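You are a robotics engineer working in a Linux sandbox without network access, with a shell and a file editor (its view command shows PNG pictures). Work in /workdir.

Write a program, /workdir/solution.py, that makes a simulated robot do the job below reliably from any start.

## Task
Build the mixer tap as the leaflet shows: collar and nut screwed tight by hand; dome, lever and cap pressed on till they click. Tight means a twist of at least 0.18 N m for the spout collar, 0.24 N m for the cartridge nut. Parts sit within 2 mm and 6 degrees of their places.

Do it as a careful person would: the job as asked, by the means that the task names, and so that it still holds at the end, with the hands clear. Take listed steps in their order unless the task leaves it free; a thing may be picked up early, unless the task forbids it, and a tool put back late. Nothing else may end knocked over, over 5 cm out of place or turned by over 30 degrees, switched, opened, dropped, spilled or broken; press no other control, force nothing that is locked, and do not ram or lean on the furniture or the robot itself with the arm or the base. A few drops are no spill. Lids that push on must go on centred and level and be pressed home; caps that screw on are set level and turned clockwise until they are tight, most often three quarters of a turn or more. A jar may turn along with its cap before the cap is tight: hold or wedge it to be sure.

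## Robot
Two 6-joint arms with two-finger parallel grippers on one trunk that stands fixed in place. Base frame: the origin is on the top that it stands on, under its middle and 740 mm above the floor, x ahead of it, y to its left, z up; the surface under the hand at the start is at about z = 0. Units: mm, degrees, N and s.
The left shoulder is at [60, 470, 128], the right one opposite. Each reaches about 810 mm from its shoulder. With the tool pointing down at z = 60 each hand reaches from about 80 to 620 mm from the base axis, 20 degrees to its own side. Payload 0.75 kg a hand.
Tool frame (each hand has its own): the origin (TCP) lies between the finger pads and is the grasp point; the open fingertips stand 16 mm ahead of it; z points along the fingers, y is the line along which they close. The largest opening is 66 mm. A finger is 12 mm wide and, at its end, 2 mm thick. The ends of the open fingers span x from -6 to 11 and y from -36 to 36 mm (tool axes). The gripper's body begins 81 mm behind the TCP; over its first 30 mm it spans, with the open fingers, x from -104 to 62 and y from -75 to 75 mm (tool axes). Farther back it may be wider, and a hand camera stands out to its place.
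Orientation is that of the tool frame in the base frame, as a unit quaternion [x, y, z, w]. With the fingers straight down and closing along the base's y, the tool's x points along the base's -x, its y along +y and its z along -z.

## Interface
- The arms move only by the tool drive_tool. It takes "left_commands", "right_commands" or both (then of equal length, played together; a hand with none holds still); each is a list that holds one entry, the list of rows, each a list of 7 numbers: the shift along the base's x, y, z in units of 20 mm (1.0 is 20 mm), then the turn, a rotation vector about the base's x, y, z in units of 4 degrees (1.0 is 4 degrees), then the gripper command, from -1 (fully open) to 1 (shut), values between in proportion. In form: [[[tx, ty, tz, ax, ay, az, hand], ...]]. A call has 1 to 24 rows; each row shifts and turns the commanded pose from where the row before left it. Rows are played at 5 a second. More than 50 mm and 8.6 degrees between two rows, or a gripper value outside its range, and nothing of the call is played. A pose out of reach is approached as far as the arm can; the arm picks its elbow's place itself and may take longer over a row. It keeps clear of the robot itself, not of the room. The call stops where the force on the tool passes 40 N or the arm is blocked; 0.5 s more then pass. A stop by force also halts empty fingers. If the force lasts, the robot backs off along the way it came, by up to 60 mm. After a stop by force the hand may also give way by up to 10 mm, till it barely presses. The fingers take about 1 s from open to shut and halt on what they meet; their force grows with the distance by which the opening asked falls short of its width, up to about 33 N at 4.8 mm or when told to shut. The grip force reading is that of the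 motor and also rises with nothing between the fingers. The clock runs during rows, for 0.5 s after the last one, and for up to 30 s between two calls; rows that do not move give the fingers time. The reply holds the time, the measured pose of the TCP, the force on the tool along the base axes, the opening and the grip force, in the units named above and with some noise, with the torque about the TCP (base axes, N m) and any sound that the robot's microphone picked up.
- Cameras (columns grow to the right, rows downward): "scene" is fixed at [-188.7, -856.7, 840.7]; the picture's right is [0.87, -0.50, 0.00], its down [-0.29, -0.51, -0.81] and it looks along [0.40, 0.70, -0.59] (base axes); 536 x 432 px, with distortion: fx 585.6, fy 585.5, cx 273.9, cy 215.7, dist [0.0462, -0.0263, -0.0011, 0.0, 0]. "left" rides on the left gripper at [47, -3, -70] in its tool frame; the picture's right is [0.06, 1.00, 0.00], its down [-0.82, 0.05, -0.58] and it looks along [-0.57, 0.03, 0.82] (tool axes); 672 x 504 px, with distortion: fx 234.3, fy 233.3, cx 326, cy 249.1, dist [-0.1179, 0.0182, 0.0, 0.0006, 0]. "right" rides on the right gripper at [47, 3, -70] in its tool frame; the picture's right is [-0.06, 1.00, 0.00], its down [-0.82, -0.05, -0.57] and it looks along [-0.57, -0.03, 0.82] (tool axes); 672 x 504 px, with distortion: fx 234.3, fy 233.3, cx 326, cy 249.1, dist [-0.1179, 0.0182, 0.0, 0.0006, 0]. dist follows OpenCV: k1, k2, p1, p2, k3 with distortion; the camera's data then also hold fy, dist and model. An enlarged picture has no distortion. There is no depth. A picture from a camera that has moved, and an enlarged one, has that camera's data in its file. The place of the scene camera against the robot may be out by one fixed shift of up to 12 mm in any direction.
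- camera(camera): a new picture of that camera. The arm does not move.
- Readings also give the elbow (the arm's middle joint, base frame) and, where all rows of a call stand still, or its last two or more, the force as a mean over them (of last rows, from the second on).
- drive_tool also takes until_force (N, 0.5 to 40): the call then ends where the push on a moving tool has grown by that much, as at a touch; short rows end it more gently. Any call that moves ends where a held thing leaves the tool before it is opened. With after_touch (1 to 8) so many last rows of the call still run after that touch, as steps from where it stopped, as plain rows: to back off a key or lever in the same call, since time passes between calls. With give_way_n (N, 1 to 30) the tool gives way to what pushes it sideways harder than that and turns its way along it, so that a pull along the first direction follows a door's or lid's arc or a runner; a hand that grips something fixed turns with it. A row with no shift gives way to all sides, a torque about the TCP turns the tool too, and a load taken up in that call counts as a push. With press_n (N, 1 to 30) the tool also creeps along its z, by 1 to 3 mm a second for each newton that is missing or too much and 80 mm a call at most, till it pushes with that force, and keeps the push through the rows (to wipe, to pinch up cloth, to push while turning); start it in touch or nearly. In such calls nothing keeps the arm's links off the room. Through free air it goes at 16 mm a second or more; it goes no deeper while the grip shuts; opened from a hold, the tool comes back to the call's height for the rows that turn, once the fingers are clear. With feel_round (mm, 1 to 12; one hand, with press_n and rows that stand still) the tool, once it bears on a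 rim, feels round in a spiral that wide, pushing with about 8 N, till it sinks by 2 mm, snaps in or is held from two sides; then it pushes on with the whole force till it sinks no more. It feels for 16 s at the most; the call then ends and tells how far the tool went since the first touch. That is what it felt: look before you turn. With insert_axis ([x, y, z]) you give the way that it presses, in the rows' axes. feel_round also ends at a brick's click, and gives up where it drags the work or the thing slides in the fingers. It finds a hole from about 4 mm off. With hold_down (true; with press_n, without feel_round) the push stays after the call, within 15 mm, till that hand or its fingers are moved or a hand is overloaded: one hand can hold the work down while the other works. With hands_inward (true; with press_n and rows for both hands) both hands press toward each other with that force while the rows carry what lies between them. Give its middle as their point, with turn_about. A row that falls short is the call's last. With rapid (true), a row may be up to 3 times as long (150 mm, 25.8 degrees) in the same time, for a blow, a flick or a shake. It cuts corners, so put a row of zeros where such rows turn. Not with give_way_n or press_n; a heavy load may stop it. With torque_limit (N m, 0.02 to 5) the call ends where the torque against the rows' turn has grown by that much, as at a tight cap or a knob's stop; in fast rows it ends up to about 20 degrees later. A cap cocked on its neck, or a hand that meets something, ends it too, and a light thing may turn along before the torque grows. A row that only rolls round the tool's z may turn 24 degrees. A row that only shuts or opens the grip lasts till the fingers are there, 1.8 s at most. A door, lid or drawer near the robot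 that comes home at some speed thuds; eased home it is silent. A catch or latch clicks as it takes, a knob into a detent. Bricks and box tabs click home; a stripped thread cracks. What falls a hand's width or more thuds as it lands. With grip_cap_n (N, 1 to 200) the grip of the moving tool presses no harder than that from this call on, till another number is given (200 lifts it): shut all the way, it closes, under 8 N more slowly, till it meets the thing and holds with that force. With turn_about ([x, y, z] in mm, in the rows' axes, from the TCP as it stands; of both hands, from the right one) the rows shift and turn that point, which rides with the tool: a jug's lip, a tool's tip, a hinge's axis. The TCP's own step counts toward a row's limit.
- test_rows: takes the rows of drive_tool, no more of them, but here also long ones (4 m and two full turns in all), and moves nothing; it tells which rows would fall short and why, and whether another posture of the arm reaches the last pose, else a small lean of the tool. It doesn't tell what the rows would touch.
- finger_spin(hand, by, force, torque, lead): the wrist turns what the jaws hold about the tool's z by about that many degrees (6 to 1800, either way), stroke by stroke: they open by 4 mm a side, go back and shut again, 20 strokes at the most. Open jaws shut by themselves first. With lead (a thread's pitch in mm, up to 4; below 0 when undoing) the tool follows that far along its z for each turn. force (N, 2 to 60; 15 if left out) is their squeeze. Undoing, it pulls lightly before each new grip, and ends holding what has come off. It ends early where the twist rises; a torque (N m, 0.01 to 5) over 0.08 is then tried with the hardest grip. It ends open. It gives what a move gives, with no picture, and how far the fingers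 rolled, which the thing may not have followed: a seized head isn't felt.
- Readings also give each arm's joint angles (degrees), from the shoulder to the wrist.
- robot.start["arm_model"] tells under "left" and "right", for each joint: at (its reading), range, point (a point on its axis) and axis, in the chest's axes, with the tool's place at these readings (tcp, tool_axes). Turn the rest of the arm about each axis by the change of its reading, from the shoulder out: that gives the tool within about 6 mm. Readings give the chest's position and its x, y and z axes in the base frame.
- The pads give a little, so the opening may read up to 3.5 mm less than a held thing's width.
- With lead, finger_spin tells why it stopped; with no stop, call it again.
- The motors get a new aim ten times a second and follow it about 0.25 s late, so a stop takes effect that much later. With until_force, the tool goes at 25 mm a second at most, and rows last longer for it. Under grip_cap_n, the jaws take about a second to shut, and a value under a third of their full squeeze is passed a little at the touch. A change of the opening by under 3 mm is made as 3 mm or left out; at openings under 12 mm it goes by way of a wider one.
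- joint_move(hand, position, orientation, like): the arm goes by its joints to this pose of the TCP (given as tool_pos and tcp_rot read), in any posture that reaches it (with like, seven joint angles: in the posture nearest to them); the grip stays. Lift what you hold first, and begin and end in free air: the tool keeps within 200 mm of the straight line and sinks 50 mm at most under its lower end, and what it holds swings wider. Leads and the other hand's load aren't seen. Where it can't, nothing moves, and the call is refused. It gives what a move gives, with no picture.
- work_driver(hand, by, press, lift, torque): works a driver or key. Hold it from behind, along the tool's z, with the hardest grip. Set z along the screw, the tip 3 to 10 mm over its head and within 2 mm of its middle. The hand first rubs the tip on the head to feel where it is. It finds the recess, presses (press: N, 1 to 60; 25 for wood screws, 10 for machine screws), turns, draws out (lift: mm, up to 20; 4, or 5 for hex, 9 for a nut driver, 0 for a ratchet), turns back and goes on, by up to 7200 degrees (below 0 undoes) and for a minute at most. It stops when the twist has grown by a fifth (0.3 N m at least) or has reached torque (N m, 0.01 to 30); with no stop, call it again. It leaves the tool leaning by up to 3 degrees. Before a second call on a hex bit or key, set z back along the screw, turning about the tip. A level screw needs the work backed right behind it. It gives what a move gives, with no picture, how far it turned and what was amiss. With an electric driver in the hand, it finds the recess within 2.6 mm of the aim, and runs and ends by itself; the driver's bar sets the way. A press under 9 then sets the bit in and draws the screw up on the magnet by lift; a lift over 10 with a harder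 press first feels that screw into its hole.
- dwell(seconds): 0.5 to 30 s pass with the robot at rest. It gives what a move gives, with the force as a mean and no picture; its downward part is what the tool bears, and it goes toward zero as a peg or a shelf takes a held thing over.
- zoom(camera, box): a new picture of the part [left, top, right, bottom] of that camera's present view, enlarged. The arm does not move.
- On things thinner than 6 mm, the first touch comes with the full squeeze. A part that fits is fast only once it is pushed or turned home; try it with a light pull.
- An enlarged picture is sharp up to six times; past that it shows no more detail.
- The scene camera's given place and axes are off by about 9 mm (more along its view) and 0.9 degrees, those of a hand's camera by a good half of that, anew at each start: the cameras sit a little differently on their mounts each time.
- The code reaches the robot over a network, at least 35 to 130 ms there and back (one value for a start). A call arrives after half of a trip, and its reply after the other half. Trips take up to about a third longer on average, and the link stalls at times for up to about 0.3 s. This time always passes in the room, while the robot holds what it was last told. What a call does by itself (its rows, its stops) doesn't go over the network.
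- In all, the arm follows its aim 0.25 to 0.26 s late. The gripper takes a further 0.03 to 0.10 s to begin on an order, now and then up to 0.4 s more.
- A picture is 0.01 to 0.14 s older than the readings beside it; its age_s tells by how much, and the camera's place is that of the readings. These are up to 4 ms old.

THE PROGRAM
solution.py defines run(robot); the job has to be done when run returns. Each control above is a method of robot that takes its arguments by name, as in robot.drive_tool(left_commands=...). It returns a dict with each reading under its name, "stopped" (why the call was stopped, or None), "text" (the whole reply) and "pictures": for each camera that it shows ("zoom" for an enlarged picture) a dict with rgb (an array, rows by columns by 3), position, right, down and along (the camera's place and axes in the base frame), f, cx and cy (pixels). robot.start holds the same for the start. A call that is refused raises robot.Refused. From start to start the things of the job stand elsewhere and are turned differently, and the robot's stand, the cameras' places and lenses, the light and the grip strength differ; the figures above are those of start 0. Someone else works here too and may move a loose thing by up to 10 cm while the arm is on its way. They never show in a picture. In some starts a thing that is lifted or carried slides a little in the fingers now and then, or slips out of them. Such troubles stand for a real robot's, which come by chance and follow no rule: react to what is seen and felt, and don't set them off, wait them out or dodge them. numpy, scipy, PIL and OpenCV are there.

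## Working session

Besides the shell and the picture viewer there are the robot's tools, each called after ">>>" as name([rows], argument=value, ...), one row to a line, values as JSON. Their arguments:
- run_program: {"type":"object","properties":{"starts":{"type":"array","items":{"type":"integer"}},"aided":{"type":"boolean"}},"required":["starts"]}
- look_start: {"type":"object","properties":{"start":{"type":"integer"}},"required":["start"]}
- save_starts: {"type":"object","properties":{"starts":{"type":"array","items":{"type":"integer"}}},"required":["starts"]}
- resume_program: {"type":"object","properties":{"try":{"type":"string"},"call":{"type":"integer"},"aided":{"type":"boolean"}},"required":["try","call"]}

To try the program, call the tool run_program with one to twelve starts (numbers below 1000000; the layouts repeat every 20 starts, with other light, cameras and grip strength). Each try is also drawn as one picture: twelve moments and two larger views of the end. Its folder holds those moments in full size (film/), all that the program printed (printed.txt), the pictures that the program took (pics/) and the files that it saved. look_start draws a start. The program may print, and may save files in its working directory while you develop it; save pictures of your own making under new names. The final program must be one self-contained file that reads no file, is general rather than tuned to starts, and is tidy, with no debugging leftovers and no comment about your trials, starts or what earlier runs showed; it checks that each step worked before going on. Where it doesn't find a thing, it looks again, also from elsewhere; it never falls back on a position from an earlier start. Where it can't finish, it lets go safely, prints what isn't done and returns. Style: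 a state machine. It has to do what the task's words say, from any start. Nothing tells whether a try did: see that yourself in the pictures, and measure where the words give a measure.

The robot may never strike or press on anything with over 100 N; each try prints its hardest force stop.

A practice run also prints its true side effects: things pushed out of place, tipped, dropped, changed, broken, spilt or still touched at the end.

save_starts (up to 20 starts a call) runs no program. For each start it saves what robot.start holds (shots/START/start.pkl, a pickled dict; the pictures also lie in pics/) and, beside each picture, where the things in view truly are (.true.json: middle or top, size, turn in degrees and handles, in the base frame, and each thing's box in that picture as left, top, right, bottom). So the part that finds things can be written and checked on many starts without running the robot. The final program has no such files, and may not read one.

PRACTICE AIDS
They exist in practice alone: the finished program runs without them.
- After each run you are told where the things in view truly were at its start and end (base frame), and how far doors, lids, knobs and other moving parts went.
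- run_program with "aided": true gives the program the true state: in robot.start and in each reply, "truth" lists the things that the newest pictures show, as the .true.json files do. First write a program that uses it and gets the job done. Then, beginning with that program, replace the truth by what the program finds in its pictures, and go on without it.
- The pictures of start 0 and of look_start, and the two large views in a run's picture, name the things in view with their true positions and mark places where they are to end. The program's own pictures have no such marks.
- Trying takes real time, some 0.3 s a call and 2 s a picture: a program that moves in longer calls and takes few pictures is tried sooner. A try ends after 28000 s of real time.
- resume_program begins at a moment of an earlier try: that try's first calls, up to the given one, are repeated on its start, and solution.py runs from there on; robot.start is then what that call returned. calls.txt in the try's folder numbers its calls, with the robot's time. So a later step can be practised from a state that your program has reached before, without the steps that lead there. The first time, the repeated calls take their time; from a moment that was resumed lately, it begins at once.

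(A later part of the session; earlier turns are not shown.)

```bash
cd /workdir; cat src/m_job.py
```

```text
# ---------------------------------------------------------------- the state machine

MOST_STEPS = 80     # for one part


class Job:
    """Each state does one step, checks it, and gives the next state; a setback leads to recover."""

    def __init__(self, robot):
        self.rig = Rig(robot)
        self.part, self.arm = self.rig.parts[0], self.rig.arms[0]
        self.steps = 0
        self.setbacks = 0
        self.searches = 0
        self.entries = 0
        self.snaps = 0
        self.straight = False

    def run(self, state):
        while state is not None:
            say_state(self, state)
            try:
                state = state()
            except Setback as setback:
                print(f"{self.part.name}, {state.__name__}: {setback}")
                say('SETBACK', self.part.name, state.__name__, setback)
                self.setbacks += 1
                state = self.recover
            self.steps += 1
            if self.steps > MOST_STEPS and state is not None:
                state = self.give_up if self.steps < MOST_STEPS + 4 else None
        missing = [part.name for part in self.rig.parts if not part.done] + ["the spout's direction"] * (not self.straight)
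        print("Not done: " + ", ".join(missing) if missing else "The tap is built.")

    def nearest_arm(self, place):
        return min(self.rig.arms, key=lambda arm: size(arm.shoulder - place))

    def check_hold(self):
        """Makes sure that the part is still in the hand, and sees where; gives its pose."""
        arm, part = self.arm, self.part
        if not holds(arm, part):
            raise Setback("it has slipped out of the fingers")
        fit = find_near(arm, part, arm.tool @ arm.held, self.rig.tap_solids())
        if fit.score < GOOD_FIT - 0.1:
            raise Setback("it can't be made out between the fingers")
        arm.hold(part, fit.T)
        say_part(self, fit.T)
        return fit.T

    # finding

    def survey(self):
        survey(self.rig)
        return self.scan

    def scan(self):
        """Looks over the whole table, each time from other viewpoints."""
        views = overview(self.rig, (0, 20, -20)[self.searches % 3])
        self.part.fallen |= self.searches > 1
        find_parts(self.rig, views)
        self.searches += 1
        return self.choose

    def choose(self):
        part = next((part for part in self.rig.parts if not part.done), None)
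        if part is None:
            return self.review
        if part is not self.part:
            self.part, self.steps, self.setbacks, self.searches, self.entries = part, 0, 0, 1, 0
        if part.T is None:
            raise Setback("it was not found")
        return self.examine

    def examine(self):
        """Looks closely at the part where it is believed to lie."""
        rig, part = self.rig, self.part
        target = carry(part.T, part.shape.core)
        arm = self.arm = self.nearest_arm(target)
        park(arm.other)
        arm.jaws = OPEN
        arm.travel(viewpoint(arm, target, 170, yaw=(0, 30, -30)[self.setbacks % 3]), rest=4)
        views = close_views(arm, part, part.T, 14)
        fit = fit_either_way(part, views, part.T, rig.tap_solids())
        say('   examined', round(fit.score, 2), fit.count, gap(fit.T, part.T))
        collar = next(other for other in rig.parts if other.shape is COLLAR)
        if part.shape is RING and collar.T is not None:
            step = pose((RING.high - COLLAR.high) * Z)
            alike = refit(collar, views, fit.T @ step, rig.tap_solids())
            say('   as collar', round(alike.score, 2))
            if alike.score > max(fit.score, GOOD_FIT):
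                rig.note(part, collar.T @ inverse(step))
                rig.note(collar, alike.T)
                raise Setback("this one is the collar")
        if fit.score < GOOD_FIT:
            rig.note(part, part.next_lead())
            raise Setback("it is not where it was seen")
        rig.note(part, keyed(fit.T, views[0]) if part.shape is CARTRIDGE else fit.T)
        say_part(self, part.T)
        return self.grasp

    # fetching

    def grasp(self):
        """Takes the part, if possible so that it can go straight on the tap."""
        rig, part = self.rig, self.part
        for part.grip, part.width, part.opening in part.holds:
            plan = plan_grasp(rig, part, part.T) or plan_shift(rig, part)
            if plan is not None:
                break
        else:
            raise Setback("no hand can take it as it lies")
        arm, tool = plan
        self.arm, above = arm, approach_height(part, part.T, tool)
        say('   plan', arm.hand, 'yaw', round(hand_yaw(tool)), 'lean', round(between(tool[:3, 2], -Z)), 'pad', carry(inverse(part.T) @ tool, PAD))
        park(arm.other)
        arm.jaws = part.opening
        arm.travel(arm.posture(raised(tool, above)), rest=3)
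        fit = find_near(arm, part, part.T, rig.tap_solids())
        if fit.score < GOOD_FIT - 0.05 or between(fit.T[:3, 2], part.T[:3, 2]) > 10:
            raise Setback("it no longer lies as it did")
        tool = shifted(tool, carry(fit.T, part.grip * Z) - carry(part.T, part.grip * Z))
        rig.note(part, fit.T)
        arm.come_down(tool, PAD, 1.2, drop=above - 5, tries=2)
        say('   at part', gap(tool, arm.tool), arm.reads('contact_force'))
        arm.set_jaws(0)
        if not holds(arm, part):
            rig.note(part, part.next_lead() if part.leads else part.T)
            raise Setback("the fingers did not close on it")
        arm.hold(part, part.T)
        rig.solids[part.name], part.leads = [], []
        if is_over_tap(part.T):
            self.lift_off()
        else:
            if not part.fallen and tilt(part.T) < 7 and (part.has_bar or part.T[2, 3] > BOARD_TOP + 6):
                holder = drum(part.shape.radius, 0, part.T[2, 3] + part.shape.high)
                rig.solids[part.name + "'s holder"] = [holder.placed(pose(part.T[:3, 3] * [1, 1, 0]))]
            arm.glide(raised(arm.tool, part.lift), 5, rest=3)
        self.check_hold()
        return self.bring

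    def bring(self):
        """Brings the part over the tap."""
        arm, part = self.arm, self.part
        cost, turn = setting_turn(arm, part, arm.held)
        say('   setting', round(cost, 1), round(turn))
        if cost == np.inf or self.entries > 3:
            return self.lay_down
        arm.travel(arm.posture(part.at(part.clear + 14, turn) @ inverse(arm.held)), step=22, rest=3)
        follow_tap(self.rig, arm.picture())
        T = self.check_hold()
        return self.insert if tilt(T) < 6 else self.bring

    def lay_down(self):
        """Lays the part on a free place of the board, turned so that it can be taken better."""
        rig, arm, part = self.rig, self.arm, self.part
        tools = [tool for _, tool in laying_ways(arm, part, arm.held, resting_places(rig, part), 12)]
        as_new = next(one for one in leaflet_parts() if one.name == part.name)
        tools = [tool for tool in tools if arm.route(arm.posture(raised(tool, 22)), 6) is not None]
        if not tools:
            raise Setback("there is no place to lay it down")
        place = next((tool for tool in tools if plan_grasp(rig, as_new, tool @ arm.held) is not None), tools[0]) @ arm.held
        say('   place', place[:3, 3], place[:3, 2], place[:3, 0])
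        arm.travel(arm.posture(raised(place, 22) @ inverse(arm.held)), step=22, rest=2)
        self.check_hold()
        arm.glide(raised(place, 5) @ inverse(arm.held), 3)
        arm.sink(carry(arm.held, part.grip * Z), carry(place, part.grip * Z) - 0.5 * Z)
        rig.note(part, arm.tool @ arm.held)
        part.fallen, self.entries = True, 0
        arm.let_go(part.opening)
        withdraw(arm)
        return self.examine

    # mounting

    def insert(self):
        """Lowers the part onto the tap. It is aimed a little short, since the hand gives outward when it bears."""
        rig, arm, part = self.rig, self.arm, self.part
        turn, point = setting_turn(arm, part, arm.held)[1], arm.held[:3, 3]
        aim = -(0.6, 1.1, 0.1)[self.entries % 3] * along(bearing(arm, np.zeros(3)))
        self.entries, self.snaps = self.entries + 1, rig.snaps
        if not arm.come_down(shifted(part.at(part.entry + 2.5, turn), aim) @ inverse(arm.held), point, 0.7):
            raise Setback("the hand does not settle over the tap")
        say('   hover', (arm.tool @ arm.held)[:3, 3], arm.reads('contact_force'))
        depth, entered = max(part.entry - 6, part.rest - 1.5), max(part.entry - 3.5, part.rest + 1.5)
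        arm.sink(point, aim + depth * Z, part.push, entered - depth)
        T = self.check_hold()
        if T[2, 3] > entered or tilt(T) > 8:
            raise Setback("it has caught at the rim")
        depth = part.seat if part.shape is CARTRIDGE and abs(wrap(turn - part.turn)) < 1 else part.rest
        arm.sink(carry(arm.held, part.grip * Z), (depth + part.grip - 1.5) * Z, max(5, part.push), 4)
        T = arm.tool @ arm.held
        say('   down', T[:3, 3], round(tilt(T), 1), arm.reads('contact_force'))
        if T[2, 3] > part.rest + 2.5 or not holds(arm, part):
            raise Setback("it does not go down")
        part.mounted, part.wound = True, 0.0
        rig.note(part, part.at(part.rest, heading(T[:3, 0])))
        part.grip, part.width, part.opening = part.holds[0]
        arm.let_go(part.opening)
        return self.fasten if part.twist or part.tip_gap else self.inspect

    def fasten(self):
        return self.screw if self.part.twist else self.press if self.part.tip_gap else self.key

    def winder(self):
        """The nearer hand, opened round the part."""
        arm = self.nearest_arm(np.zeros(3))
        if arm is not self.arm:
            withdraw(self.arm)
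        self.arm = arm
        winder = Winder(arm, self.part)
        winder.reach()
        return winder

    def screw(self):
        self.winder().screw()
        self.part.fastened = True
        self.arm.set_jaws(self.part.opening)
        return self.inspect

    def key(self):
        self.winder().key()
        self.arm.set_jaws(self.part.opening)
        return self.inspect

    def press(self):
        if self.rig.snaps == self.snaps:
            withdraw(self.arm)
            if self.arm is not self.nearest_arm(np.zeros(3)):
                park(self.arm)
                self.arm = self.arm.other
            press_home(self.arm, self.part)
        self.part.fastened = self.rig.snaps > self.snaps
        return self.inspect

    def inspect(self):
        """Backs away and sees how the part sits: in its place, still to be fastened, askew, or not on the tap."""
        rig, arm, part = self.rig, self.arm, self.part
        withdraw(arm)
        if arm.jaws < OPEN:
            arm.set_jaws(OPEN)
        follow_tap(rig, arm.picture())
        fit = find_on_tap(arm, part, [part.seat] if part.fastened else [part.seat, min(part.rest, part.seat + 4)])
        if fit.score < GOOD_FIT + 0.05:
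            arm.travel(viewpoint(arm, part.rest * Z, 190, 40, (0, 30, -30)[self.setbacks % 3]), rest=4)
            follow_tap(rig, arm.picture())
            fit = find_on_tap(arm, part, np.arange(part.seat, part.clear + 5, 4))
        say_part(self, fit.T)
        height, play = fit.T[2, 3], 3.5 if part.shape in (RING, SPOUT) else 1.8
        part.mounted = fit.score > GOOD_FIT and height < part.rest + 3.5 and tilt(fit.T) < 7
        part.done = part.mounted and height < part.seat + play and (part.fastened or not (part.twist or part.tip_gap))
        if part.done:
            rig.note(part, part.at(part.seat))
            return self.choose
        if part.mounted and (part.twist or part.tip_gap or part.shape is CARTRIDGE):
            rig.note(part, part.at(height, heading(fit.T[:3, 0])))
            return self.fasten
        part.mounted = part.fastened = False
        rig.note(part, fit.T if fit.score > GOOD_FIT else None)
        raise Setback("it does not sit on the tap as it should")

    def review(self):
        """Sees whether the spout still points to the front, and swings it there if not."""
        rig = self.rig
        spout = next(part for part in rig.parts if part.shape is SPOUT)
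        arm = self.arm = self.nearest_arm(np.zeros(3))
        park(arm.other)
        arm.travel(viewpoint(arm, carry(spout.T, BAR_GRIP / 2), 230, 30, (0, 30, -30)[self.setbacks % 3]), rest=4)
        view = arm.picture()
        follow_tap(rig, view)
        screens = [solid for solid in rig.tap_solids() if solid not in rig.solids[spout.name]]
        fits = (Fit(SPOUT, [view], spout.at(spout.seat, turn), (0.7, 0.7, 0.7, 1, 1, 2), screens)
                for turn in (0, 5, -5, 10, -10, 15, -15, 20, -20))
        fit = max(fits, key=lambda one: one.score)
        say('   review', round(fit.score, 2), fit.count, gap(fit.T, spout.at(spout.seat, 0)), truth(rig, 'tap spout'), truth(rig, 'tap body'))
        if fit.score < GOOD_FIT - 0.1:
            raise Setback("the spout can't be made out")
        rig.note(spout, spout.at(spout.seat, heading(fit.T[:3, 0])))
        self.straight = abs(heading(fit.T[:3, 0])) < 3
        if self.straight:
            return self.finish
        straighten(arm, spout)
        return self.review

    # ending, and going on after a setback

    def lift_off(self):
        """Raises the part in the hand clear of the tap, if it is over it."""
        T = self.arm.tool @ self.arm.held
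        rise = self.part.clear + 14 - T[2, 3]
        if is_over_tap(T) and rise > 6:
            self.arm.glide(shifted(self.arm.tool, rise * Z - T[:3, 3] * [1, 1, 0]), 4)

    def recover(self):
        """Gets the hand free, and goes back to the step that has to be done again."""
        rig, arm, part = self.rig, self.arm, self.part
        if "board" not in rig.solids:
            return self.survey
        if arm.held is not None and holds(arm, part):
            self.lift_off()
            self.check_hold()
            return self.bring
        if arm.held is not None:
            T = arm.tool @ arm.held
            part.fallen, part.mounted = True, is_over_tap(T)
            rig.note(part, T if clearance(carry(T, part.shape.skin), rig.obstacles([part.name])) < 25 else None)
        arm.let_go(max(arm.jaws, part.opening))
        withdraw(arm)
        if part.done:
            return self.choose
        if part.mounted:
            return self.inspect
        return self.scan if part.T is None else self.examine

    def give_up(self):
        """Puts down what is in the hand, on a free place or else where it is, and takes the hands away."""
        arm = self.arm
        if arm.held is not None and holds(arm, self.part):
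            try:
                self.lift_off()
                self.lay_down()
            except Setback:
                arm.sink(PAD, carry(arm.tool, PAD) * [1, 1, 0])
        arm.let_go(OPEN)
        withdraw(arm)
        return self.finish() if "board" in self.rig.solids else None

    def finish(self):
        for arm in sorted(self.rig.arms, key=is_parked):
            park(arm)
        return None


def run(robot):
    job = Job(robot)
    job.run(job.survey)
```

```bash
cd /workdir; cat src/i_search.py src/h_parts.py
```

```text
# ---------------------------------------------------------------- searching the table

LEAFLET_LEAN = 36.0


def directions(step, widest):
    """Unit vectors about step degrees apart that lean from z by no more than widest."""
    return [rot(tilt * along(turn)) @ Z for tilt in np.arange(0, widest + 1e-6, step)
            for turn in np.linspace(0, 360, max(1, round(360 * np.sin(np.radians(tilt)) / step)), endpoint=False)]


def warmth(view, pixels):
    """How much redder than the grey slab the picture is: wood has about 0.4."""
    tones = view.read(view.tones, pixels)
    return tones[..., 0] - tones[..., 2] - view.arm.white


def unhidden(eye, points, screens):
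    samples = points[..., None, :] + (eye - points)[..., None, :] * np.linspace(0.0, 0.9, 22)[:, None]
    return np.all([solid.distance(samples).min(-1) > 0 for solid in screens], 0)


def swung(shape, T, views):
    """A part turned about its own axis so that its bar lies on a grey band, and how clear that band is."""
    bar = shape.extras[0]
    line = carry(bar.T, np.outer(np.linspace(-0.7, 0.7, 12), bar.half[1] * Z if bar.is_round else bar.half[0] * X))
    poses, merits = [T @ pose(R=rot(angle * Z)) for angle in range(0, 360, 2)], np.zeros(180)
    points = np.array([carry(P, line) for P in poses])
    for view in views:
        aside = 17 * unit(np.cross(points[:, -1:] - points[:, :1], points - view.eye))
        left, middle, right = (warmth(view, view.pixels(points + side * aside)) for side in (-1, 0, 1))
        merits += (np.clip(np.minimum(left, right) - middle, -0.1, 0.3) * view.shows(view.pixels(points))).mean(1)
    merits = gaussian_filter1d(merits / max(1, len(views)), 1.5, mode="wrap")
    return merits.max(), poses[merits.argmax()]


def keyed(T, view, least=0.08):
    """The cartridge turned about its own axis so that its red dot lies toward its -x, if either dot shows."""
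    shoulder = np.array([[r * along(angle) + 39 * Z for r in (13.7, 14.7, 15.7)] for angle in range(0, 360, 2)])
    pixels, rays = view.pixels(carry(T, shoulder)), unit(carry(inverse(T), view.eye) - shoulder)
    hidden = CARTRIDGE.contains(shoulder[..., None, :] + rays[..., None, :] * np.linspace(1, 60, 40)[:, None]).any(-1)
    shown = (view.shows(pixels) & ~hidden).all(1)
    red, green, blue = gaussian_filter1d(view.read(view.tones, pixels).mean(1), 2, 0, mode="wrap").T
    merits = np.zeros(180)
    for tint, half_turns in ((blue - green, 0), ((red - green) / 3, 1)):
        spot = np.where(shown, tint - np.maximum(np.roll(tint, 9), np.roll(tint, -9)), 0)
        merits += np.roll(np.maximum(spot, 0), 90 * half_turns)
    say('    key', 2 * merits.argmax(), round(merits.max(), 3), 'next', round(np.roll(merits, -merits.argmax())[10:-10].max(), 3))
    return T @ pose(R=rot(2 * merits.argmax() * Z)) if merits.max() > least else T


def find_leaflet(views):
    """The room that the leaflet's stand takes up, found by the straight foot of its grey face; None if it isn't seen."""
    grid = level_grid(BOARD_HALF[0], 380, -480, 480, 0, 2.0)
    pixels = [view.pixels(grid) for view in views]
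    shown = np.array([view.shows(where) for view, where in zip(views, pixels)])
    grey = (np.array([np.abs(warmth(view, where)) < 0.2 for view, where in zip(views, pixels)]) & shown).sum(0)
    grey = cv2.morphologyEx(np.uint8(grey > 0.5 * shown.sum(0)), cv2.MORPH_CLOSE, np.ones((3, 3)))
    count, labels, stats, _ = cv2.connectedComponentsWithStats(cv2.morphologyEx(grey, cv2.MORPH_OPEN, np.ones((21, 21))))
    if count < 2:
        return None
    face = labels == 1 + stats[1:, cv2.CC_STAT_AREA].argmax()
    columns = np.flatnonzero(face.any(0))
    foot = grid[face.argmax(0)[columns], columns]
    slope, offset = theilslopes(foot[:, 0], foot[:, 1])[:2]
    ends = foot[np.abs(foot[:, 0] - slope * foot[:, 1] - offset) < 8][[0, -1], 1]
    place = np.array([offset + slope * ends.mean() - 2, ends.mean(), 0])
    half = (ends[1] - ends[0]) / 2 * np.hypot(1, slope) + 4
    stand = pose(place, rot(-np.degrees(np.arctan(slope)) * Z) @ rot(LEAFLET_LEAN * Y))
    return box([0, -half, -20], [150, half, 335]).placed(stand)


class Search:
    """Pictures laid flat over an area round the board or the slab, in which the parts' outlines are sought tile by tile."""

    CELL, TILE, RIM = 1.5, 30, 60

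    def __init__(self, views, support, area, screens):
        self.views, self.screens = views, [solid for solid in screens if solid is not support]
        self.floor = 2 * support.half[2]
        self.level = self.floor + 12
        self.grid = level_grid(*area, self.level, self.CELL)
        self.ground = np.float32(self.floor * (support.distance(self.grid - 18 * Z) < 0))
        self.fields, warmths, self.worths = (np.array(column) for column in zip(*map(self._lay_flat, views)))
        best = np.argsort(-self.worths, 0)[:3]
        self.warmth = np.median(np.take_along_axis(warmths * (self.worths > 0), best, 0), 0)
        spots = slice(self.RIM + self.TILE // 2, -self.RIM, self.TILE)
        self.tiles = [(middle, self.views_of(middle)) for middle in self.grid[spots, spots].reshape(-1, 3)]

    def _lay_flat(self, view):
        """For each cell: its edge (strength and doubled angle) and its greyness, its warmth, and its worth."""
        pixels = view.pixels(self.grid)
        tones, shown, warm = view.read(view.tones, pixels), view.shows(pixels), warmth(view, pixels)
        rough, down, across = self.grid[::5, ::5], *np.gradient(pixels[::5, ::5], axis=(0, 1))
        worth = np.sqrt(np.abs(down[..., 0] * across[..., 1] - down[..., 1] * across[..., 0]))
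        worth *= unit(view.eye - rough)[..., 2] * unhidden(view.eye, rough, self.screens + view.screens)
        worth = cv2.resize(worth.astype(np.float32), shown.shape[::-1]) * shown
        fine, broad = (cv2.Sobel(image, -1, 0, 1) / 8 + 1j * cv2.Sobel(image, -1, 1, 0) / 8
                       for image in (tones, blur(tones, 2.0)))
        sharp = np.maximum(np.linalg.norm(fine, axis=-1) - np.linalg.norm(broad, axis=-1), 0)
        doubled = np.square(fine).sum(-1)
        edge = doubled / (np.abs(doubled) + 1e-9) * sharp / (sharp + 0.02) * (worth > 0)
        layers = blur(edge.real, 0.7) + 1j * blur(edge.imag, 0.7), -np.where(worth > 0, np.clip(warm, 0, 0.55), 0.45)
        return np.array(layers, np.complex64), warm, worth

    def _windows(self, points, span):
        """The first cells of the squares of that many cells that have these points in their middles."""
        cells = np.round((points[..., :2] - self.grid[0, 0, :2]) / self.CELL).astype(int) - span // 2
        return np.moveaxis(np.clip(cells, 0, np.array(self.grid.shape[:2]) - span), -1, 0)

    def _round(self, maps, place):
        i, j = self._windows(place, 48)
        return maps[..., i:i + 48:3, j:j + 48:3]

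    def views_of(self, place, most=3):
        """The numbers of the pictures that show a place best, from different sides."""
        worths = self._round(self.worths, place).reshape(len(self.views), -1)
        worths = worths.mean(1) * (worths > 0).mean(1) ** 4
        chosen = []
        while len(chosen) < most and worths.max() > 0.5:
            chosen.append(worths.argmax())
            worths = worths * [min(1, between(view.eye - place, self.views[chosen[-1]].eye - place) / 15)
                               for view in self.views]
        return chosen

    def _slide(self, part, T, index, span):
        """How well an outline and a grey body agree with one picture, for each shift over a square."""
        eye, shape = self.views[index].eye, part.shape.turned
        points, normals = shape.sketch(carry(inverse(T), eye))
        normals, greyness = normals @ T[:3, :3].T, (part.tint == "grey" and self.floor < SLAB_TOP) / len(shape.top[0])
        weights = np.r_[np.exp(-2j * np.arctan2(normals[:, 1], normals[:, 0])) / len(points),
                        np.repeat([greyness, -greyness], len(shape.top[0]))]
        layers = 1 * (np.arange(len(weights)) >= len(points))
        spots = np.vstack(shape.top if abs(T[2, 2]) > 0.7 else shape.flank @ rot(heading(carry(inverse(T), eye)) * Z).T)
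        points = carry(T, np.vstack([points, spots]))
        i, j = self._windows(eye + (points - eye) * ((self.level - eye[2]) / (points[:, 2:] - eye[2])), span)
        windows = sliding_window_view(self.fields[index], (span, span), (1, 2))[layers, i, j]
        return np.tensordot(weights.astype(np.complex64), windows, 1).real

    def _in_tile(self, part, middle, chosen, axes, taken):
        """The best score of a part's turned body in one tile, and its pose; it should rest on something."""
        best, margin, lifts, shape = (-1.0, None), 10, np.arange(-12.0, 15, 2.0), part.shape
        i, j = self._windows(middle, self.TILE)
        room = np.min([solid.distance(self.grid[i:i + self.TILE, j:j + self.TILE]) for solid in taken], 0)
        for axis in axes:
            R = upright_to(axis)
            T = pose(middle * [1, 1, 0] - R @ shape.core, R)
            T = raised(T, self.floor - carry(T, shape.hull)[:, 2].min())
            feet = carry(T, shape.hull)
            feet = feet[feet[:, 2] < self.level]
            ground = sliding_window_view(self.ground, (self.TILE, self.TILE))[tuple(self._windows(feet, self.TILE))]
            afloat = lifts[:, None, None] - (ground - feet[:, 2, None, None]).max(0)
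            afloat = np.minimum(np.abs(afloat), np.abs(afloat - part.stand * (axis[2] > 0.99) * (ground.min(0) > 0)))
            total = -0.03 * np.clip(afloat - 1, 0, 8) - 0.002 * min(25, between(axis, Z)) - 9 * (room < shape.radius / 2)
            for index in chosen:
                ray = carry(T, shape.core) - self.views[index].eye
                cells = np.clip(np.round(np.outer(lifts, ray[:2] / -ray[2]) / self.CELL), -margin, margin).astype(int)
                slid = sliding_window_view(self._slide(part, T, index, self.TILE + 2 * margin), total.shape[1:])
                total += slid[cells[:, 0] + margin, cells[:, 1] + margin] / len(chosen)
            if total.max() > best[0]:
                k, *cell = np.unravel_index(total.argmax(), total.shape)
                best = total.max(), shifted(T, np.r_[(np.array(cell) - self.TILE // 2) * self.CELL, lifts[k]])
        return best

    def find(self, part, taken, widest, least):
        """The likeliest poses of a part that leans by up to widest, clear of the solids that are taken."""
        tinted = {"blue": self.warmth < -0.4, "brass": self.warmth > 0.75}.get(part.tint, self.ground > -1)
        tiles = [tile for tile in self.tiles if len(tile[1]) > 1 and self._round(tinted, tile[0]).mean() > 0.03]
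        for step, most in ((45, 16), (12.5, 5)):
            found = [(*self._in_tile(part, *tile, directions(step, widest), taken), tile) for tile in tiles]
            found = sorted((one for one in found if one[1] is not None), key=lambda one: -one[0])[:most]
            tiles = [tile for _, _, tile in found]
        found = [(score, T) for score, T, _ in found]
        if part.has_bar:
            found += [(score, part.shape.flipped(T)) for score, T in found if widest > 90]
            swings = [swung(part.shape, T, [self.views[k] for k in self.views_of(T[:3, 3], 4)]) for _, T in found]
            found = [(score + 2 * merit - 0.3, T) for (score, _), (merit, T) in zip(found, swings)]
        say('    runners', part.name, [(round(float(a), 2), carry(U, part.shape.middle).round().tolist()) for a, U in sorted(found, key=lambda one: -one[0])[:3]])
        leads = []
        for score, T in sorted(found, key=lambda one: -one[0]):
            if score > least and all(size(carry(T, part.shape.core) - carry(U, part.shape.core)) > 20 for U in leads):
                leads.append(T)
        return leads


OVERVIEW = [(160, 110, -25, 32), (120, 260, 0, 22), (-100, 230, 0, 8), (20, 290, -70, 5), (-130, 200, -90, 5)]
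LEAST_SCORES = {CARTRIDGE: 0.2, NUT: 0.33, CAP: 0.5, SPOUT: 0.3, RING: 0.5, DOME: 0.45, COLLAR: 0.35, LEVER: 0.3}


def overview(rig, swing):
    """Pictures of the whole table from above things that may be anywhere; swing turns the viewpoints."""
    rig.solids["unseen"] = [box([-260, -480, 0], [190, 480, 110])]
    if "leaflet" not in rig.solids:
        rig.solids["unseen"].append(box([190, -480, 0], [600, 480, 290]))
    views = []
    try:
        for arm in sorted(rig.arms, key=is_parked):
            side = np.sign(arm.shoulder[1])
            park(arm.other)
            for x, y, yaw, lean in OVERVIEW:
                for distance in (320, 360):
                    T = arm.facing(np.array([x, side * y, BOARD_TOP]), distance, side * (yaw + swing), lean, aside=5)
                    q = arm.posture(T)
                    if q is not None and arm.route(q) is not None:
                        arm.travel(q, rest=4)
                        views.append(arm.picture())
                        break
    finally:
        del rig.solids["unseen"]
    return views


def find_parts(rig, views):
    """Looks for the leaflet's stand, the cartridge's nest and every loose part.

    A part that may have fallen can lie any way up, also on the slab, and gets several leads to be examined.
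    """
    leaflet = find_leaflet(views)
    if leaflet is not None:
        rig.solids["leaflet"] = [leaflet]
    if "leaflet" not in rig.solids:
        raise Setback("the leaflet's stand was not found")
    taken = rig.tap_solids() + rig.solids["leaflet"]
    on_board = Search(views, rig.solids["board"][0], (-360, 405, -540, 540), taken)
    on_slab = Search(views, rig.solids["slab"][0], (-180, 180, -180, 180), taken)
    loose = [part for shape in LEAST_SCORES for part in rig.parts if part.shape is shape and not part.mounted]
    for part in sorted(loose, key=lambda part: part.fallen):
        least = LEAST_SCORES[part.shape]
        if part.fallen:
            widest = 90 if part.shape in (RING, COLLAR) else 180
            part.leads = on_board.find(part, taken, widest, 0.75 * least)[:3]
            part.leads[1:1] = on_slab.find(part, taken, widest, 0.2)[:1]
        else:
            part.leads = on_board.find(part, taken, 100 if part.shape is CARTRIDGE else 25, least)[:1]
        rig.note(part, part.next_lead())
        taken = taken + rig.solids[part.name]
    if "nest" not in rig.solids:
        nests = on_board.find(Part("nest", NEST, (0, 0, 0, 0), [(0, 0, 0)], tint="wood"), taken, 0, 0.4)[:1]
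        nested = [part.T for part in rig.parts if part.shape is CARTRIDGE and part.T is not None and tilt(part.T) < 7]
        for T in nests or nested:
            rig.solids["nest"] = [box([-26, -26, 0], [26, 26, 24]).placed(pose(T[:3, 3] * [1, 1, 0]))]


# ---------------------------------------------------------------- the parts

def tube(inner, outer, bottom, top, chamfer):
    return [(inner + chamfer, bottom), (outer, bottom), (outer, top - chamfer), (outer - chamfer, top),
            (inner + chamfer, top), (inner, top - chamfer), (inner, bottom + chamfer)]


COLUMN = Shape([(0, 116), (0, 50), (29, 50), (29, 54), (26, 54), (26, 90), (22, 90), (22, 161.8), (20.8, 163),
                (19.2, 163), (18, 161.8), (18, 116)])
RING = Shape(tube(22.4, 26, 0, 5, 0.8))
SPOUT = Shape(tube(22.4, 26, 0, 48, 1.0),
              [rod(10.6, [-26, 0, 21.1], [-154, 0, 67]), drum(13.5, 46, 79.5).placed(pose(-159.7 * X)),
               drum(10.5, 79.5, 83.5).placed(pose(-159.7 * X))])
COLLAR = Shape(tube(22.4, 26.1, 0, 14, 0.9))
CARTRIDGE = Shape([(0, 4.7), (17.5, 4.7), (17.5, 39), (12, 39), (12, 63.4), (0, 63.4)],
                  [box([-4.3, -4.3, 63.4], [4.3, 4.3, 87])])
NUT = Shape([(12.4, 0), (17.4, 0), (17.4, 11.3), (20.6, 11.3), (20.6, 21.2), (19.8, 22), (13.4, 22), (12.4, 21)])
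DOME = Shape([(23.3, 0), (26, 0), (26, 12), (25.7, 14.1), (24.9, 16), (23.7, 17.7), (22, 18.9), (20.1, 19.7), (18, 20),
              (13.6, 20), (13.6, 17.4), (23.3, 17.4)])
LEVER = Shape([(0, 0), (19, 0), (19, 24.5), (17, 26.5), (4.85, 26.5), (4.85, 20), (0, 20)],
              [Solid(pose([-58.4, 0, 29], rot(12 * Y)), [44, 7.9, 3], False)])
CAP = Shape([(0, -4.6), (3.8, -4.6), (4.5, -3.9), (4.5, 0), (9.5, 0), (9.5, 7.9), (8, 9.4), (0, 9.4)])
NEST = Shape([(18.5, 4), (19, 4), (19, 12), (18.5, 12)], skip=[(19, 4), (19, 12)])


class Part:
    """A part, with what the leaflet says of it and where it is believed to be.

    heights are those of its own origin on the tap's axis: clear of the tap, where it meets the
    close fit, where the hand leaves it, and when it is home. Each of its holds, the best first, is
    the height on it where the pads go (grip), its width there and the opening to pass round it.
    turn is the angle to set it at (None if that is free), lift the way up off its holder, stand the
    height of that holder, overhang the moment of its weight about its y (N m), and push the force
    (N) that it bears on the way in without tipping in the fingers.
    """

    def __init__(self, name, shape, heights, holds, turn=None, lift=20.0, stand=0.0, tint="grey",
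                 overhang=0.0, push=3.0, twist=None, tip_gap=None):
        self.name, self.shape, self.holds = name, shape, holds
        self.grip, self.width, self.opening = holds[0]
        self.clear, self.entry, self.rest, self.seat = heights
        self.turn, self.lift, self.stand, self.tint, self.overhang = turn, lift, stand, tint, overhang
        self.push, self.twist, self.tip_gap = push, twist, tip_gap
        self.T, self.leads, self.wound = None, [], 0.0
        self.fallen = self.mounted = self.fastened = self.done = False

    @property
    def has_bar(self):
        return self.shape in (SPOUT, LEVER)

    def next_lead(self):
        return self.leads.pop(0) if self.leads else None

    def solids(self, T=None):
        return [solid.placed(self.T if T is None else T) for solid in self.shape.solids]

    def at(self, height, turn=None):
        """Its pose on the tap's axis."""
        return pose(height * Z, rot(((self.turn or 0.0) if turn is None else turn) * Z))


def leaflet_parts():
    """The parts in the leaflet's order; twist is the torque asked of a thread, tip_gap the opening to press with.

    The spout is set a little anticlockwise, since the collar takes it along at the end of its thread.
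    """
    ring_holds = [(2.5, 52, 66), (2.5, 52, 59)]
    return [Part("lower slide ring", RING, (163, 163, 98, 91), ring_holds, stand=12),
            Part("spout", SPOUT, (163, 163, 96, 96), [(42.5, 52, 61)], turn=6, lift=62, overhang=0.25),
            Part("upper slide ring", RING, (163, 163, 151, 144), ring_holds, stand=12),
            Part("collar", COLLAR, (163, 163, 153, 149), [(9.5, 52, 66), (9.5, 52, 59)], twist=0.18),
            Part("cartridge", CARTRIDGE, (163, 159, 118, 114), [(60, 24, 40), (22, 35, 49), (58, 24, 32)],
                 turn=-90, stand=5, tint="blue"),
            Part("nut", NUT, (200.5, 177, 157, 153.3), [(19, 41, 57), (19, 41, 48)], tint="brass", twist=0.24),
            Part("dome", DOME, (200.5, 175, 164.5, 162.5), [(9.5, 52, 66), (9.5, 52, 59)], tip_gap=29),
            Part("lever", LEVER, (200.5, 200.5, 185, 183.2), [(14, 38, 54), (14, 38, 45)],
                 turn=0, lift=35, push=8, tip_gap=12),
            Part("cap", CAP, (214.5, 214.5, 211.7, 210), [(6.5, 19, 35), (6.5, 19, 26)], stand=7.5, push=6, tip_gap=4)]
```

```bash
cd /workdir; cat src/g_shape.py src/j_handle.py
```

```text
# ---------------------------------------------------------------- fitting a part's edges to pictures

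class Shape:
    """The edges of a part: a turned body (its section as radius, height) and rods or bars on it."""

    def __init__(self, section, extras=(), skip=()):
        self.section, self.extras = np.array(section, float), list(extras)
        runs = np.roll(self.section, -1, 0) - self.section
        bends = np.array([between(np.r_[a, 0], np.r_[b, 0]) for a, b in zip(np.roll(runs, 1, 0), runs)])
        self.circles = [(r, z) for (r, z), bend in zip(self.section, bends) if bend > 30 and r > 1 and (r, z) not in skip]
        self.walls = [(a + share * run, unit([run[1], -run[0]])) for a, run in zip(self.section, runs) if run[1] > 0
                      for share in (np.arange(int(size(run) / 2.5) + 1) + 0.5) / (int(size(run) / 2.5) + 1)]
        self.radius, self.low, self.high = self.section[:, 0].max(), self.section[:, 1].min(), self.section[:, 1].max()
        body = np.zeros((int(10 * (self.high - self.low)) + 21, int(10 * self.radius) + 21), np.uint8)
        outline = np.round((self.section - [0, self.low]) * 10 + 10).astype(np.int32)
        self.body = cv2.erode(cv2.fillPoly(body, [outline], 1), np.ones((3, 3)))
        self.solids = [drum(self.radius, self.low, self.high)] + self.extras
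        self.skin = np.vstack([solid.skin(10.0) for solid in self.solids])
        self.middle = (self.skin.min(0) + self.skin.max(0)) / 2
        self.core = (self.low + self.high) / 2 * Z
        self.hull = np.array([r * along(angle) + z * Z for r, z in self.section for angle in range(0, 360, 20)])
        rim = self.section[self.section[:, 1] == self.high, 0]
        wall = self.section[self.section[:, 0] > self.radius - 0.2, 1]
        self.waist = (wall.min() + wall.max()) / 2 * Z
        # spots on the body and spots beside it, as seen from above and as seen along its x
        self.top = np.array([[r * along(angle) + self.high * Z for angle in range(0, 360, 20)]
                             for r in (max(rim.mean(), rim.max() - 3), self.radius + 4)])
        self.flank = np.array([[(0, side * r, z) for side in (-1, 1) for z in np.linspace(wall.min() + 2, wall.max() - 2, 9)]
                               for r in (0.6 * self.radius, self.radius + 5)])
        self.pivot = (self.high if self.high < 30 else self.core[2]) * Z
        self.turned = Shape(section, skip=skip) if extras else self
        self.sketches = {}

    def stepped(self, T, step):
        """A pose after a small shift and turn along the part's own axes."""
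        return T @ shifted(turned(np.eye(4), step[3:], self.pivot), step[:3])

    def flipped(self, T):
        """The pose with the widest wall in the same place, but the other way up."""
        return T @ pose(2 * self.waist, rot(180 * X))

    def contains(self, points):
        row = np.clip((points[..., 2] - self.low) * 10 + 10.5, 0, self.body.shape[0] - 1).astype(int)
        column = np.clip(np.hypot(points[..., 0], points[..., 1]) * 10 + 10.5, 12, self.body.shape[1] - 1).astype(int)
        return np.any([self.body[row, column] > 0] + [extra.distance(points) < -0.3 for extra in self.extras], 0)

    def edges(self, eye):
        """Points on the edges that show from an eye in the part's own frame, and their normals."""
        points, runs = [], []
        for r, z in self.circles:
            angles = np.radians(np.linspace(0, 360, int(2 * r) + 8, endpoint=False))
            points.append(np.c_[r * np.cos(angles), r * np.sin(angles), np.full_like(angles, z)])
            runs.append(np.c_[-np.sin(angles), np.cos(angles), 0 * angles])
        for (r, z), (out, up) in self.walls:
            cosine = (r - up * (eye[2] - z) / out) / (size(eye[:2]) + 1e-9)
            for angle in np.degrees(np.arccos(cosine)) * np.array([-1, 1]) if abs(cosine) < 1 else ():
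                way = along(heading(eye) + angle)
                points.append([r * way + z * Z])
                runs.append([np.cross(out * way + up * Z, eye - r * way - z * Z)])
        for extra in self.extras:
            for a, b in extra.lines(eye):
                shares = np.linspace(0.04, 0.96, int(size(b - a) / 3) + 2)
                points.append(a + np.outer(shares, b - a))
                runs.append(np.tile(b - a, (len(shares), 1)))
        points, runs = np.vstack(points), np.vstack(runs)
        rays = unit(eye - points)
        shown = ~self.contains(points[:, None] + rays[:, None] * np.geomspace(0.4, 90, 44)[:, None]).any(1)
        return points[shown], unit(np.cross(runs, rays))[shown]

    def sketch(self, eye):
        """Fewer and rougher edges of a turned body, which are kept for eyes at the same angle to it."""
        angle = 3 * round(between(eye - self.core, Z) / 3)
        if angle not in self.sketches:
            points, normals = self.edges(self.core + 350 * rot(angle * Y) @ Z)
            some = np.linspace(0, len(points) - 1, min(90, len(points))).astype(int)
            self.sketches[angle] = points[some], normals[some]
        R = rot(heading(eye) * Z)
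        return [vectors @ R.T for vectors in self.sketches[angle]]


def visible_edges(shape, T, view, screens):
    """The part's edges that neither the fingers nor other solids hide from a view."""
    points, normals = shape.edges(carry(inverse(T), view.eye))
    points, normals = carry(T, points), normals @ T[:3, :3].T
    shown = view.shows(view.pixels(points))
    if screens:
        samples = points[:, None] + unit(view.eye - points)[:, None] * np.geomspace(2, 120, 24)[:, None]
        for solid in screens:
            shown &= solid.distance(samples).min(1) > 0
    return points[shown], normals[shown]


def edge_strength(view, points, normals, offsets):
    """How sharp an edge the picture has at each offset along the normals, from 0 to 1."""
    runs = unit(np.cross(normals, view.eye - points))
    pixel = size(view.eye - points.mean(0)) / view.f[0]
    step = offsets[1] - offsets[0]
    extra = int(np.ceil(4 * pixel / step)) + 1
    line = points[:, None] + normals[:, None] * (offsets[0] + step * np.arange(-extra, len(offsets) + extra))[:, None]
    colours = sum(view.read(view.tones, view.pixels(line + runs[:, None] * s)) for s in (-0.8, -0.27, 0.27, 0.8)) / 4
    fine, broad = (gaussian_filter1d(colours, max(0.5, width * pixel / step), 1, order=1) for width in (0.7, 2.0))
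    sharp = np.maximum(np.linalg.norm(fine, axis=-1) - np.linalg.norm(broad, axis=-1), 0)[:, extra:-extra] * pixel / step
    return sharp / (sharp + 0.012)


class Evidence:
    """The edges that pictures have near those of a part in a supposed pose."""

    def __init__(self, shape, views, T, span, screens):
        self.step = max(0.08, span / 50)
        self.offsets = np.arange(-span, span, self.step)
        found = [(view, *visible_edges(shape, T, view, screens)) for view in views]
        found = [(points, normals, edge_strength(view, points, normals, self.offsets))
                 for view, points, normals in found if len(points) > 5]
        self.count = sum(len(points) for points, _, _ in found)
        if found:
            points, normals, self.strength = (np.vstack(column) for column in zip(*found))
            points, normals = carry(inverse(T), points) - shape.pivot, normals @ T[:3, :3]
            self.slopes = np.c_[normals, np.radians(np.cross(points, normals))]

    def _look_up(self, table, steps):
        cells = np.round((steps @ self.slopes.T - self.offsets[0]) / self.step).astype(int)
        return table[np.arange(self.count), np.clip(cells, 0, len(self.offsets) - 1)]

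    def draw_in(self, steps, widths, before, spread):
        """Lets each of many small changes of the pose settle on the nearest edges."""
        squares = (self.slopes[:, :, None] * self.slopes[:, None]).reshape(-1, 36)
        for width in widths:
            mass, moment = (gaussian_filter1d(self.strength * factor, width / self.step, 1, mode="constant") * 2.5 * width
                            for factor in (1, self.offsets))
            aims, weights = moment / (mass + 1e-9), mass / (mass + 0.08) / (3 * width) ** 2
            for _ in range(3):
                weight = self._look_up(weights, steps)
                pull = (weight * self._look_up(aims, steps)) @ self.slopes - before / spread ** 2
                steps = np.linalg.solve((weight @ squares).reshape(-1, 6, 6) + np.diag(spread ** -2), pull[..., None])[..., 0]
        return steps

    def scores(self, steps):
        near = maximum_filter1d(self.strength, 2 * round(0.3 / self.step) + 1, 1)
        return self._look_up(near, steps).mean(1) - near.mean() / 2


class Fit:
    """The pose near a guess at which a part's edges agree best with the pictures.

    spread tells how far off the guess may be along each of its own axes (mm) and about it (degrees).
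    """

    def __init__(self, shape, views, guess, spread=(2, 2, 2, 3, 3, 3), screens=()):
        self.T, self.score, self.count = guess, 0.0, 0
        spread = np.array(spread, float)
        reach = spread[:3].max() + np.radians(spread[3:].max()) * shape.radius / 2
        evidence = Evidence(shape, views, guess, 2.5 * reach + 1.5, screens)
        if not evidence.count:
            return
        chance, steps, best = np.random.default_rng(0), np.zeros((1, 6)), -np.inf
        for scatter, width in ((1.1, max(0.6, reach / 4)), (0.7, 0.7), (0.6, 0.5), (0.4, 0.5)):
            tries = steps[chance.integers(len(steps), size=160)] + chance.normal(size=(160, 6)) * spread * scatter
            steps = evidence.draw_in(np.vstack([steps, tries]), np.geomspace(width, 0.35, 3), np.zeros(6), 2 * spread)
            merits, kept = evidence.scores(steps) - 0.004 * np.square(steps / spread).sum(1), []
            for _ in range(6):
                kept.append(steps[merits.argmax()])
                merits[np.abs((steps - kept[-1]) @ evidence.slopes.T).mean(1) < 0.3] = -np.inf
            steps = np.array(kept)
        for total in steps[:3]:
            T = shape.stepped(guess, total)
            for widths in ((0.6, 0.45, 0.35), (0.3, 0.25)):
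                close = Evidence(shape, views, T, 3.0, screens)
                if not close.count:
                    break
                step = close.draw_in(np.zeros((1, 6)), widths, total, 2 * spread)
                T, total, score = shape.stepped(T, step[0]), total + step[0], float(close.scores(step)[0])
            else:
                merit = score - 0.004 * np.square(total / spread).sum()
                if merit > best:
                    self.T, self.score, self.count, best = T, score, close.count, merit


def pinpoint(shape, views, guess, screens, widest):
    """The fit from a rough guess, whose lean may be off by up to widest."""
    fits = []
    for axis in directions(20, widest):
        T = guess @ turned(np.eye(4), rotvec(upright_to(axis)), shape.core)
        fits.append(Fit(shape.turned, views, T, (2.5, 2.5, 2.5, 7, 7, 0.01), screens))
        if fits[-1].score > 0.55 and widest < 45:
            break
    return Fit(shape.turned, views, max(fits, key=lambda fit: fit.score).T, (1, 1, 1.5, 3, 3, 0.01), screens)


# ---------------------------------------------------------------- choosing grasps and viewpoints

SETTING_LEANS = range(15, 56, 5)
ANY_LEANS = range(-130, 131, 10)
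PAD_GRIP = 0.09     # N m about the jaws' line that the pads bear before a part pivots


def is_over_tap(T):
    return size(T[:2, 3]) < 15


def hand_yaw(T):
    return wrap(heading(T[:3, 1]) - 90)


def grasp_pose(T, height, yaw, lean):
    """The tool's pose that holds a part's round wall at a height, with the fingers leaning from its axis."""
    R = upright_to(T[:3, 2]) @ hand_axes(yaw, lean)
    return pose(carry(T, height * Z) - R @ PAD, R)


def approach_height(part, T, tool):
    """How far above a grasp the fingers are clear of the part's body."""
    return carry(T, part.shape.hull)[:, 2].max() - carry(tool, PAD)[2] + 18


def strain(arm, T):
    """How awkward a pose of the tool is; infinite if the arm can't take it."""
    q = arm.posture(T)
    if q is None:
        return np.inf
    stretch = arm.chain.stretch(arm.chain.tool(q))
    return size([q[3] / 60, max(0, 50 - q[4]) / 20, max(0, q[4] - 95) / 20, q[5] / 90, max(0, stretch - 540) / 30]) ** 2


def crowding(T, opening, solids, least):
    """The cost of the hand's being near things; infinite if it is nearer than least."""
    room = clearance(carry(T, hand_points(opening)), solids)
    return (max(0, least + 5 - room) / 4) ** 2 if room > least else np.inf


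def grasps(rig, part, T, leans):
    """The ways to take a part that lies at T, as cost, arm and tool's pose, the cheapest first."""
    beneath = ["board", "table"] + ["slab"] * bool(T[2, 3] > SLAB_TOP - 5)
    around = rig.obstacles([part.name] + beneath)
    ground, own = [solid for name in beneath for solid in rig.solids[name]], part.solids(T)
    rises = [rise for rise in (0, 1.7, 3.4, 5.1, 6.8) if part.grip + rise * T[2, 2] < part.shape.high + 3]
    found = []
    for lean in leans:
        for yaw in heading(T[:3, 2]) + np.arange(0, 360, 5 if part.overhang else 15):
            tool = grasp_pose(T, part.grip, yaw, lean)
            pivoting = (part.overhang * np.cross(T[:3, 0], Z) @ tool[:3, 1] / PAD_GRIP) ** 2
            if pivoting > 1 or tool[2, 2] > -0.5:
                continue
            points = carry(tool, hand_points(part.opening))
            rise = next((rise for rise in rises if clearance(points + rise * Z, ground) > 1.5), None)
            if rise is None:
                continue
            tool = raised(tool, rise)
            above = approach_height(part, T, tool)
            cost = (between(tool[:3, 2], -Z) / 35) ** 2 + (between(tool[:3, 1], Z) - 90) ** 2 / 400 + rise / 4 + 4 * pivoting
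            cost += max(crowding(raised(tool, share * above), part.opening, around + own, 1) for share in (0, 0.5, 1))
            if cost < np.inf and not is_over_tap(T):
                cost += min(6, max(crowding(raised(tool, up), 0, rig.tap_solids(), 8) for up in (70, 130)))
            for arm in rig.arms if cost < np.inf else ():
                if strain(arm, raised(tool, max(above, part.lift) + 15)) < np.inf:
                    found.append((cost + strain(arm, tool), arm, tool))
    return sorted((one for one in found if one[0] < np.inf), key=lambda one: one[0])


def setting_turn(arm, part, held):
    """The cost and the best angle for setting on the tap a part that is held so in the tool."""
    rig = arm.rig
    solids = (rig.solids["slab"] + rig.solids["leaflet"] + [drum(min(18, part.width / 2 - 6), SLAB_TOP, COLUMN_TOP)]
              + [solid for other in rig.parts if other.mounted for solid in other.solids()[1:]])
    inward = bearing(arm, np.zeros(3)) - hand_yaw(inverse(held))
    turns = [] if part.has_bar else list(inward + np.arange(-45, 46, 15))
    options = []
    for turn in turns + [part.turn] * (part.turn is not None):
        tools = [part.at(height, turn) @ inverse(held) for height in (part.clear + 22, part.seat)]
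        cost = sum(strain(arm, tool) + crowding(tool, part.width, solids, 0.5) for tool in tools) / 2
        amiss = 0 if part.turn is None else abs(wrap(turn - part.turn))
        options.append((cost + (amiss > 1) + amiss / 120, turn))
    return min(options)


def plan_grasp(rig, part, T):
    """The arm and the tool's pose to take a part with, so that it can go straight on the tap; else None."""
    least, best = np.inf, None
    for cost, arm, tool in grasps(rig, part, T, SETTING_LEANS):
        held = inverse(tool) @ T
        if cost < least - 0.5:
            bar_hidden = part.shape is LEVER and held[0, 0] > -0.3
            cost += setting_turn(arm, part, held)[0] + 5 * bar_hidden
        if cost < least - 0.5:
            cost += sum(min(2, setting_turn(arm, part, turned(held, sag * Y, PAD))[0] / 8) for sag in (-6, -3, 6))
        if cost < least - 0.5:
            least, best = cost, (arm, tool)
    return best


def unhandiness(rig, part, T, solids):
    """The cost of the plainest grasp that takes a part from T straight to the tap."""
    costs, lying = [20.0], tilt(T) > 45
    for arm in rig.arms:
        if lying and part.has_bar and T[2, 1] * arm.shoulder[1] < 0:
            continue
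        yaw = heading(T[:3, 2]) if lying else bearing(arm, T[:3, 3] * (not part.has_bar)) + heading(T[:3, 0]) * part.has_bar
        tool = grasp_pose(T, part.grip, yaw, 48 if lying else 28)
        cost = strain(arm, tool)
        costs.append(cost if cost == np.inf else cost + crowding(tool, part.opening, solids, 5))
    return min(costs)


def resting_places(rig, part):
    """Free places on the board for a part, upright or on its side, with their costs and the handiest first."""
    solids, places = rig.obstacles([part.name, "board", "table"]), []
    for up in [Y] + [-Y] * part.has_bar + [Z] * (part.shape is not SPOUT):
        for spot in level_grid(-120, 120, -360, 360, BOARD_TOP, 40).reshape(-1, 3):
            for yaw in range(0, 360, 30) if clearance(spot + 10 * Z, solids) > 25 else ():
                place = pose(spot, rot(yaw * Z) @ upright_to(up).T)
                place = raised(place, BOARD_TOP - carry(place, part.shape.skin)[:, 2].min())
                points = carry(place, part.shape.skin)
                room = min(clearance(points, solids), 15 + (BOARD_HALF - np.abs(points[:, :2])).min())
                if room > 20:
                    places.append((unhandiness(rig, part, place, solids) + 100 / room, place))
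    return sorted(places, key=lambda one: one[0])


def laying_ways(arm, part, held, places, most):
    """The cheapest ways to set down at one of these places a part that is held so, as cost and tool's pose."""
    solids, ways = arm.rig.obstacles([part.name]), []
    if not part.has_bar:
        held = held @ pose(R=rot((heading(-held[2]) - 90) * Z))
    for cost, place in places:
        tool = place @ inverse(held)
        if len(ways) == most and cost > ways[-1][0]:
            break
        cost += strain(arm, tool) if tool[2, 2] < -0.5 else np.inf
        if cost < np.inf:
            fall = np.clip(BOARD_TOP + 2 - carry(tool, hand_points(part.opening))[:, 2].min(), 0, 10)
            tool, cost = raised(tool, fall), cost + fall / 2
            cost += crowding(tool, part.opening, solids, 1) + crowding(raised(tool, 30), part.opening, solids, 14)
        if cost < np.inf and all(strain(arm, turned(raised(tool, 40), way * Z, place[:3, 3])) < np.inf for way in (-8, 8)):
            ways = sorted(ways + [(cost, tool)], key=lambda one: one[0])[:most]
    return ways


def plan_shift(rig, part):
    """The arm and the tool's pose to take a part with, so that it can be laid down more handily; else None."""
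    places, least, best = resting_places(rig, part), np.inf, None
    for cost, arm, tool in grasps(rig, part, part.T, ANY_LEANS)[:30]:
        worthwhile = [one for one in places if one[0] < least - cost - 0.5]
        for further, _ in laying_ways(arm, part, inverse(tool) @ part.T, worthwhile, 1):
            if cost + further < least:
                least, best = cost + further, (arm, tool)
    return best


def viewpoint(arm, target, distance, lean=20, yaw=0):
    """A posture from which this hand's camera has the target in clear view; None if there is none."""
    solids, options = arm.rig.obstacles() + arm.other.solids(), []
    for leaning in (10, 20, 30, 40, 50):
        for aside in (0, -30, 30, -60, 60):
            for farther in (0, 50, 100):
                T = arm.facing(target, distance + farther, bearing(arm, target) + aside, leaning)
                q = arm.posture(T)
                if q is not None and clearance(arm.outline(q), solids) > 20:
                    hidden = not unhidden((T @ arm.mount)[:3, 3], target, [s for s in solids if s.distance(target) > 8])
                    options.append((strain(arm, T) / 3 + abs(leaning - lean) / 15 + abs(aside - yaw) / 30
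                                    + farther / 40 + 5 * hidden, q))
                    break
    return next((q for _, q in sorted(options, key=lambda option: option[0])[:6] if arm.route(q) is not None), None)


# ---------------------------------------------------------------- looking closely at a part

GOOD_FIT = 0.42


def close_views(arm, part, T, margin):
    """An enlarged picture of a part's body, and a whole one if it has a bar."""
    corners = margin * np.vstack([np.eye(3), -np.eye(3)])
    frame = (carry(T, part.shape.turned.skin)[::3, None] + corners).reshape(-1, 3)
    return [arm.close_up(frame)] + ([arm.picture()] if part.has_bar else [])


def refit(part, views, T, screens=()):
    """The fit of a part that should be very near T."""
    shape = part.shape if part.has_bar else part.shape.turned
    return Fit(shape, views, T, (1.5, 1.5, 1.5, 3, 3, 2 if part.has_bar else 0.01), screens)


def fit_anew(part, views, T, screens, widest=20):
    """The fit of a part that is only roughly at T."""
    fit = pinpoint(part.shape, views[:1], T, screens, widest)
    if part.has_bar:
        return Fit(part.shape, views, swung(part.shape, fit.T, views[1:])[1], (0.7, 0.7, 0.7, 1.5, 1.5, 3), screens)
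    return fit


def fit_either_way(part, views, T, screens):
    """The fit of a part that is roughly at T, and any way up if it may have fallen."""
    if not part.fallen or part.shape in (RING, COLLAR):
        return fit_anew(part, views, T, screens)
    fit = fit_anew(part, views, T, screens, 80)
    other = fit_anew(part, views, part.shape.flipped(fit.T), screens, 80)
    say('   either way', round(fit.score, 2), round(tilt(fit.T)), round(other.score, 2), round(tilt(other.T)))
    return max(fit, other, key=lambda one: one.score)


def find_on_tap(arm, part, heights):
    """The best fit of a part on the tap's axis, tried at these heights, from new pictures."""
    rig = arm.rig
    screens = [solid for solid in rig.tap_solids() if solid not in rig.solids[part.name]]
    views = close_views(arm, part, part.at(np.mean(heights)), 10 + np.ptp(heights) / 2)
    turn = heading(part.T[:3, 0]) if part.shape is CARTRIDGE else None
    fit = max((refit(part, views, part.at(height, turn), screens) for height in heights), key=lambda one: one.score)
    if part.shape is CARTRIDGE:
        fit.T = keyed(fit.T, views[0], 0.22)
    say('   on tap', part.name, round(fit.score, 2), fit.count, gap(fit.T, part.at(part.seat)))
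    return fit


def find_near(arm, part, T, screens):
    """The fit of a part that should be at T, from new pictures; it is sought more widely if it isn't."""
    views = close_views(arm, part, T, 12)
    fit = refit(part, views, T, screens)
    say('   refit', part.name, round(fit.score, 2), fit.count, gap(fit.T, T))
    for other in (refit(part, views, fit.T @ pose(R=rot(turn * Z)), screens) for turn in (-8, 8) if part.has_bar):
        fit = other if other.score > fit.score + 0.04 else fit
    if fit.score < GOOD_FIT + 0.05:
        fit = max(fit, fit_anew(part, views, T, screens), key=lambda one: one.score)
        say('   anew', round(fit.score, 2), fit.count, gap(fit.T, T))
    if part.shape is CARTRIDGE:
        fit.T = keyed(fit.T, views[0])
    return fit
```

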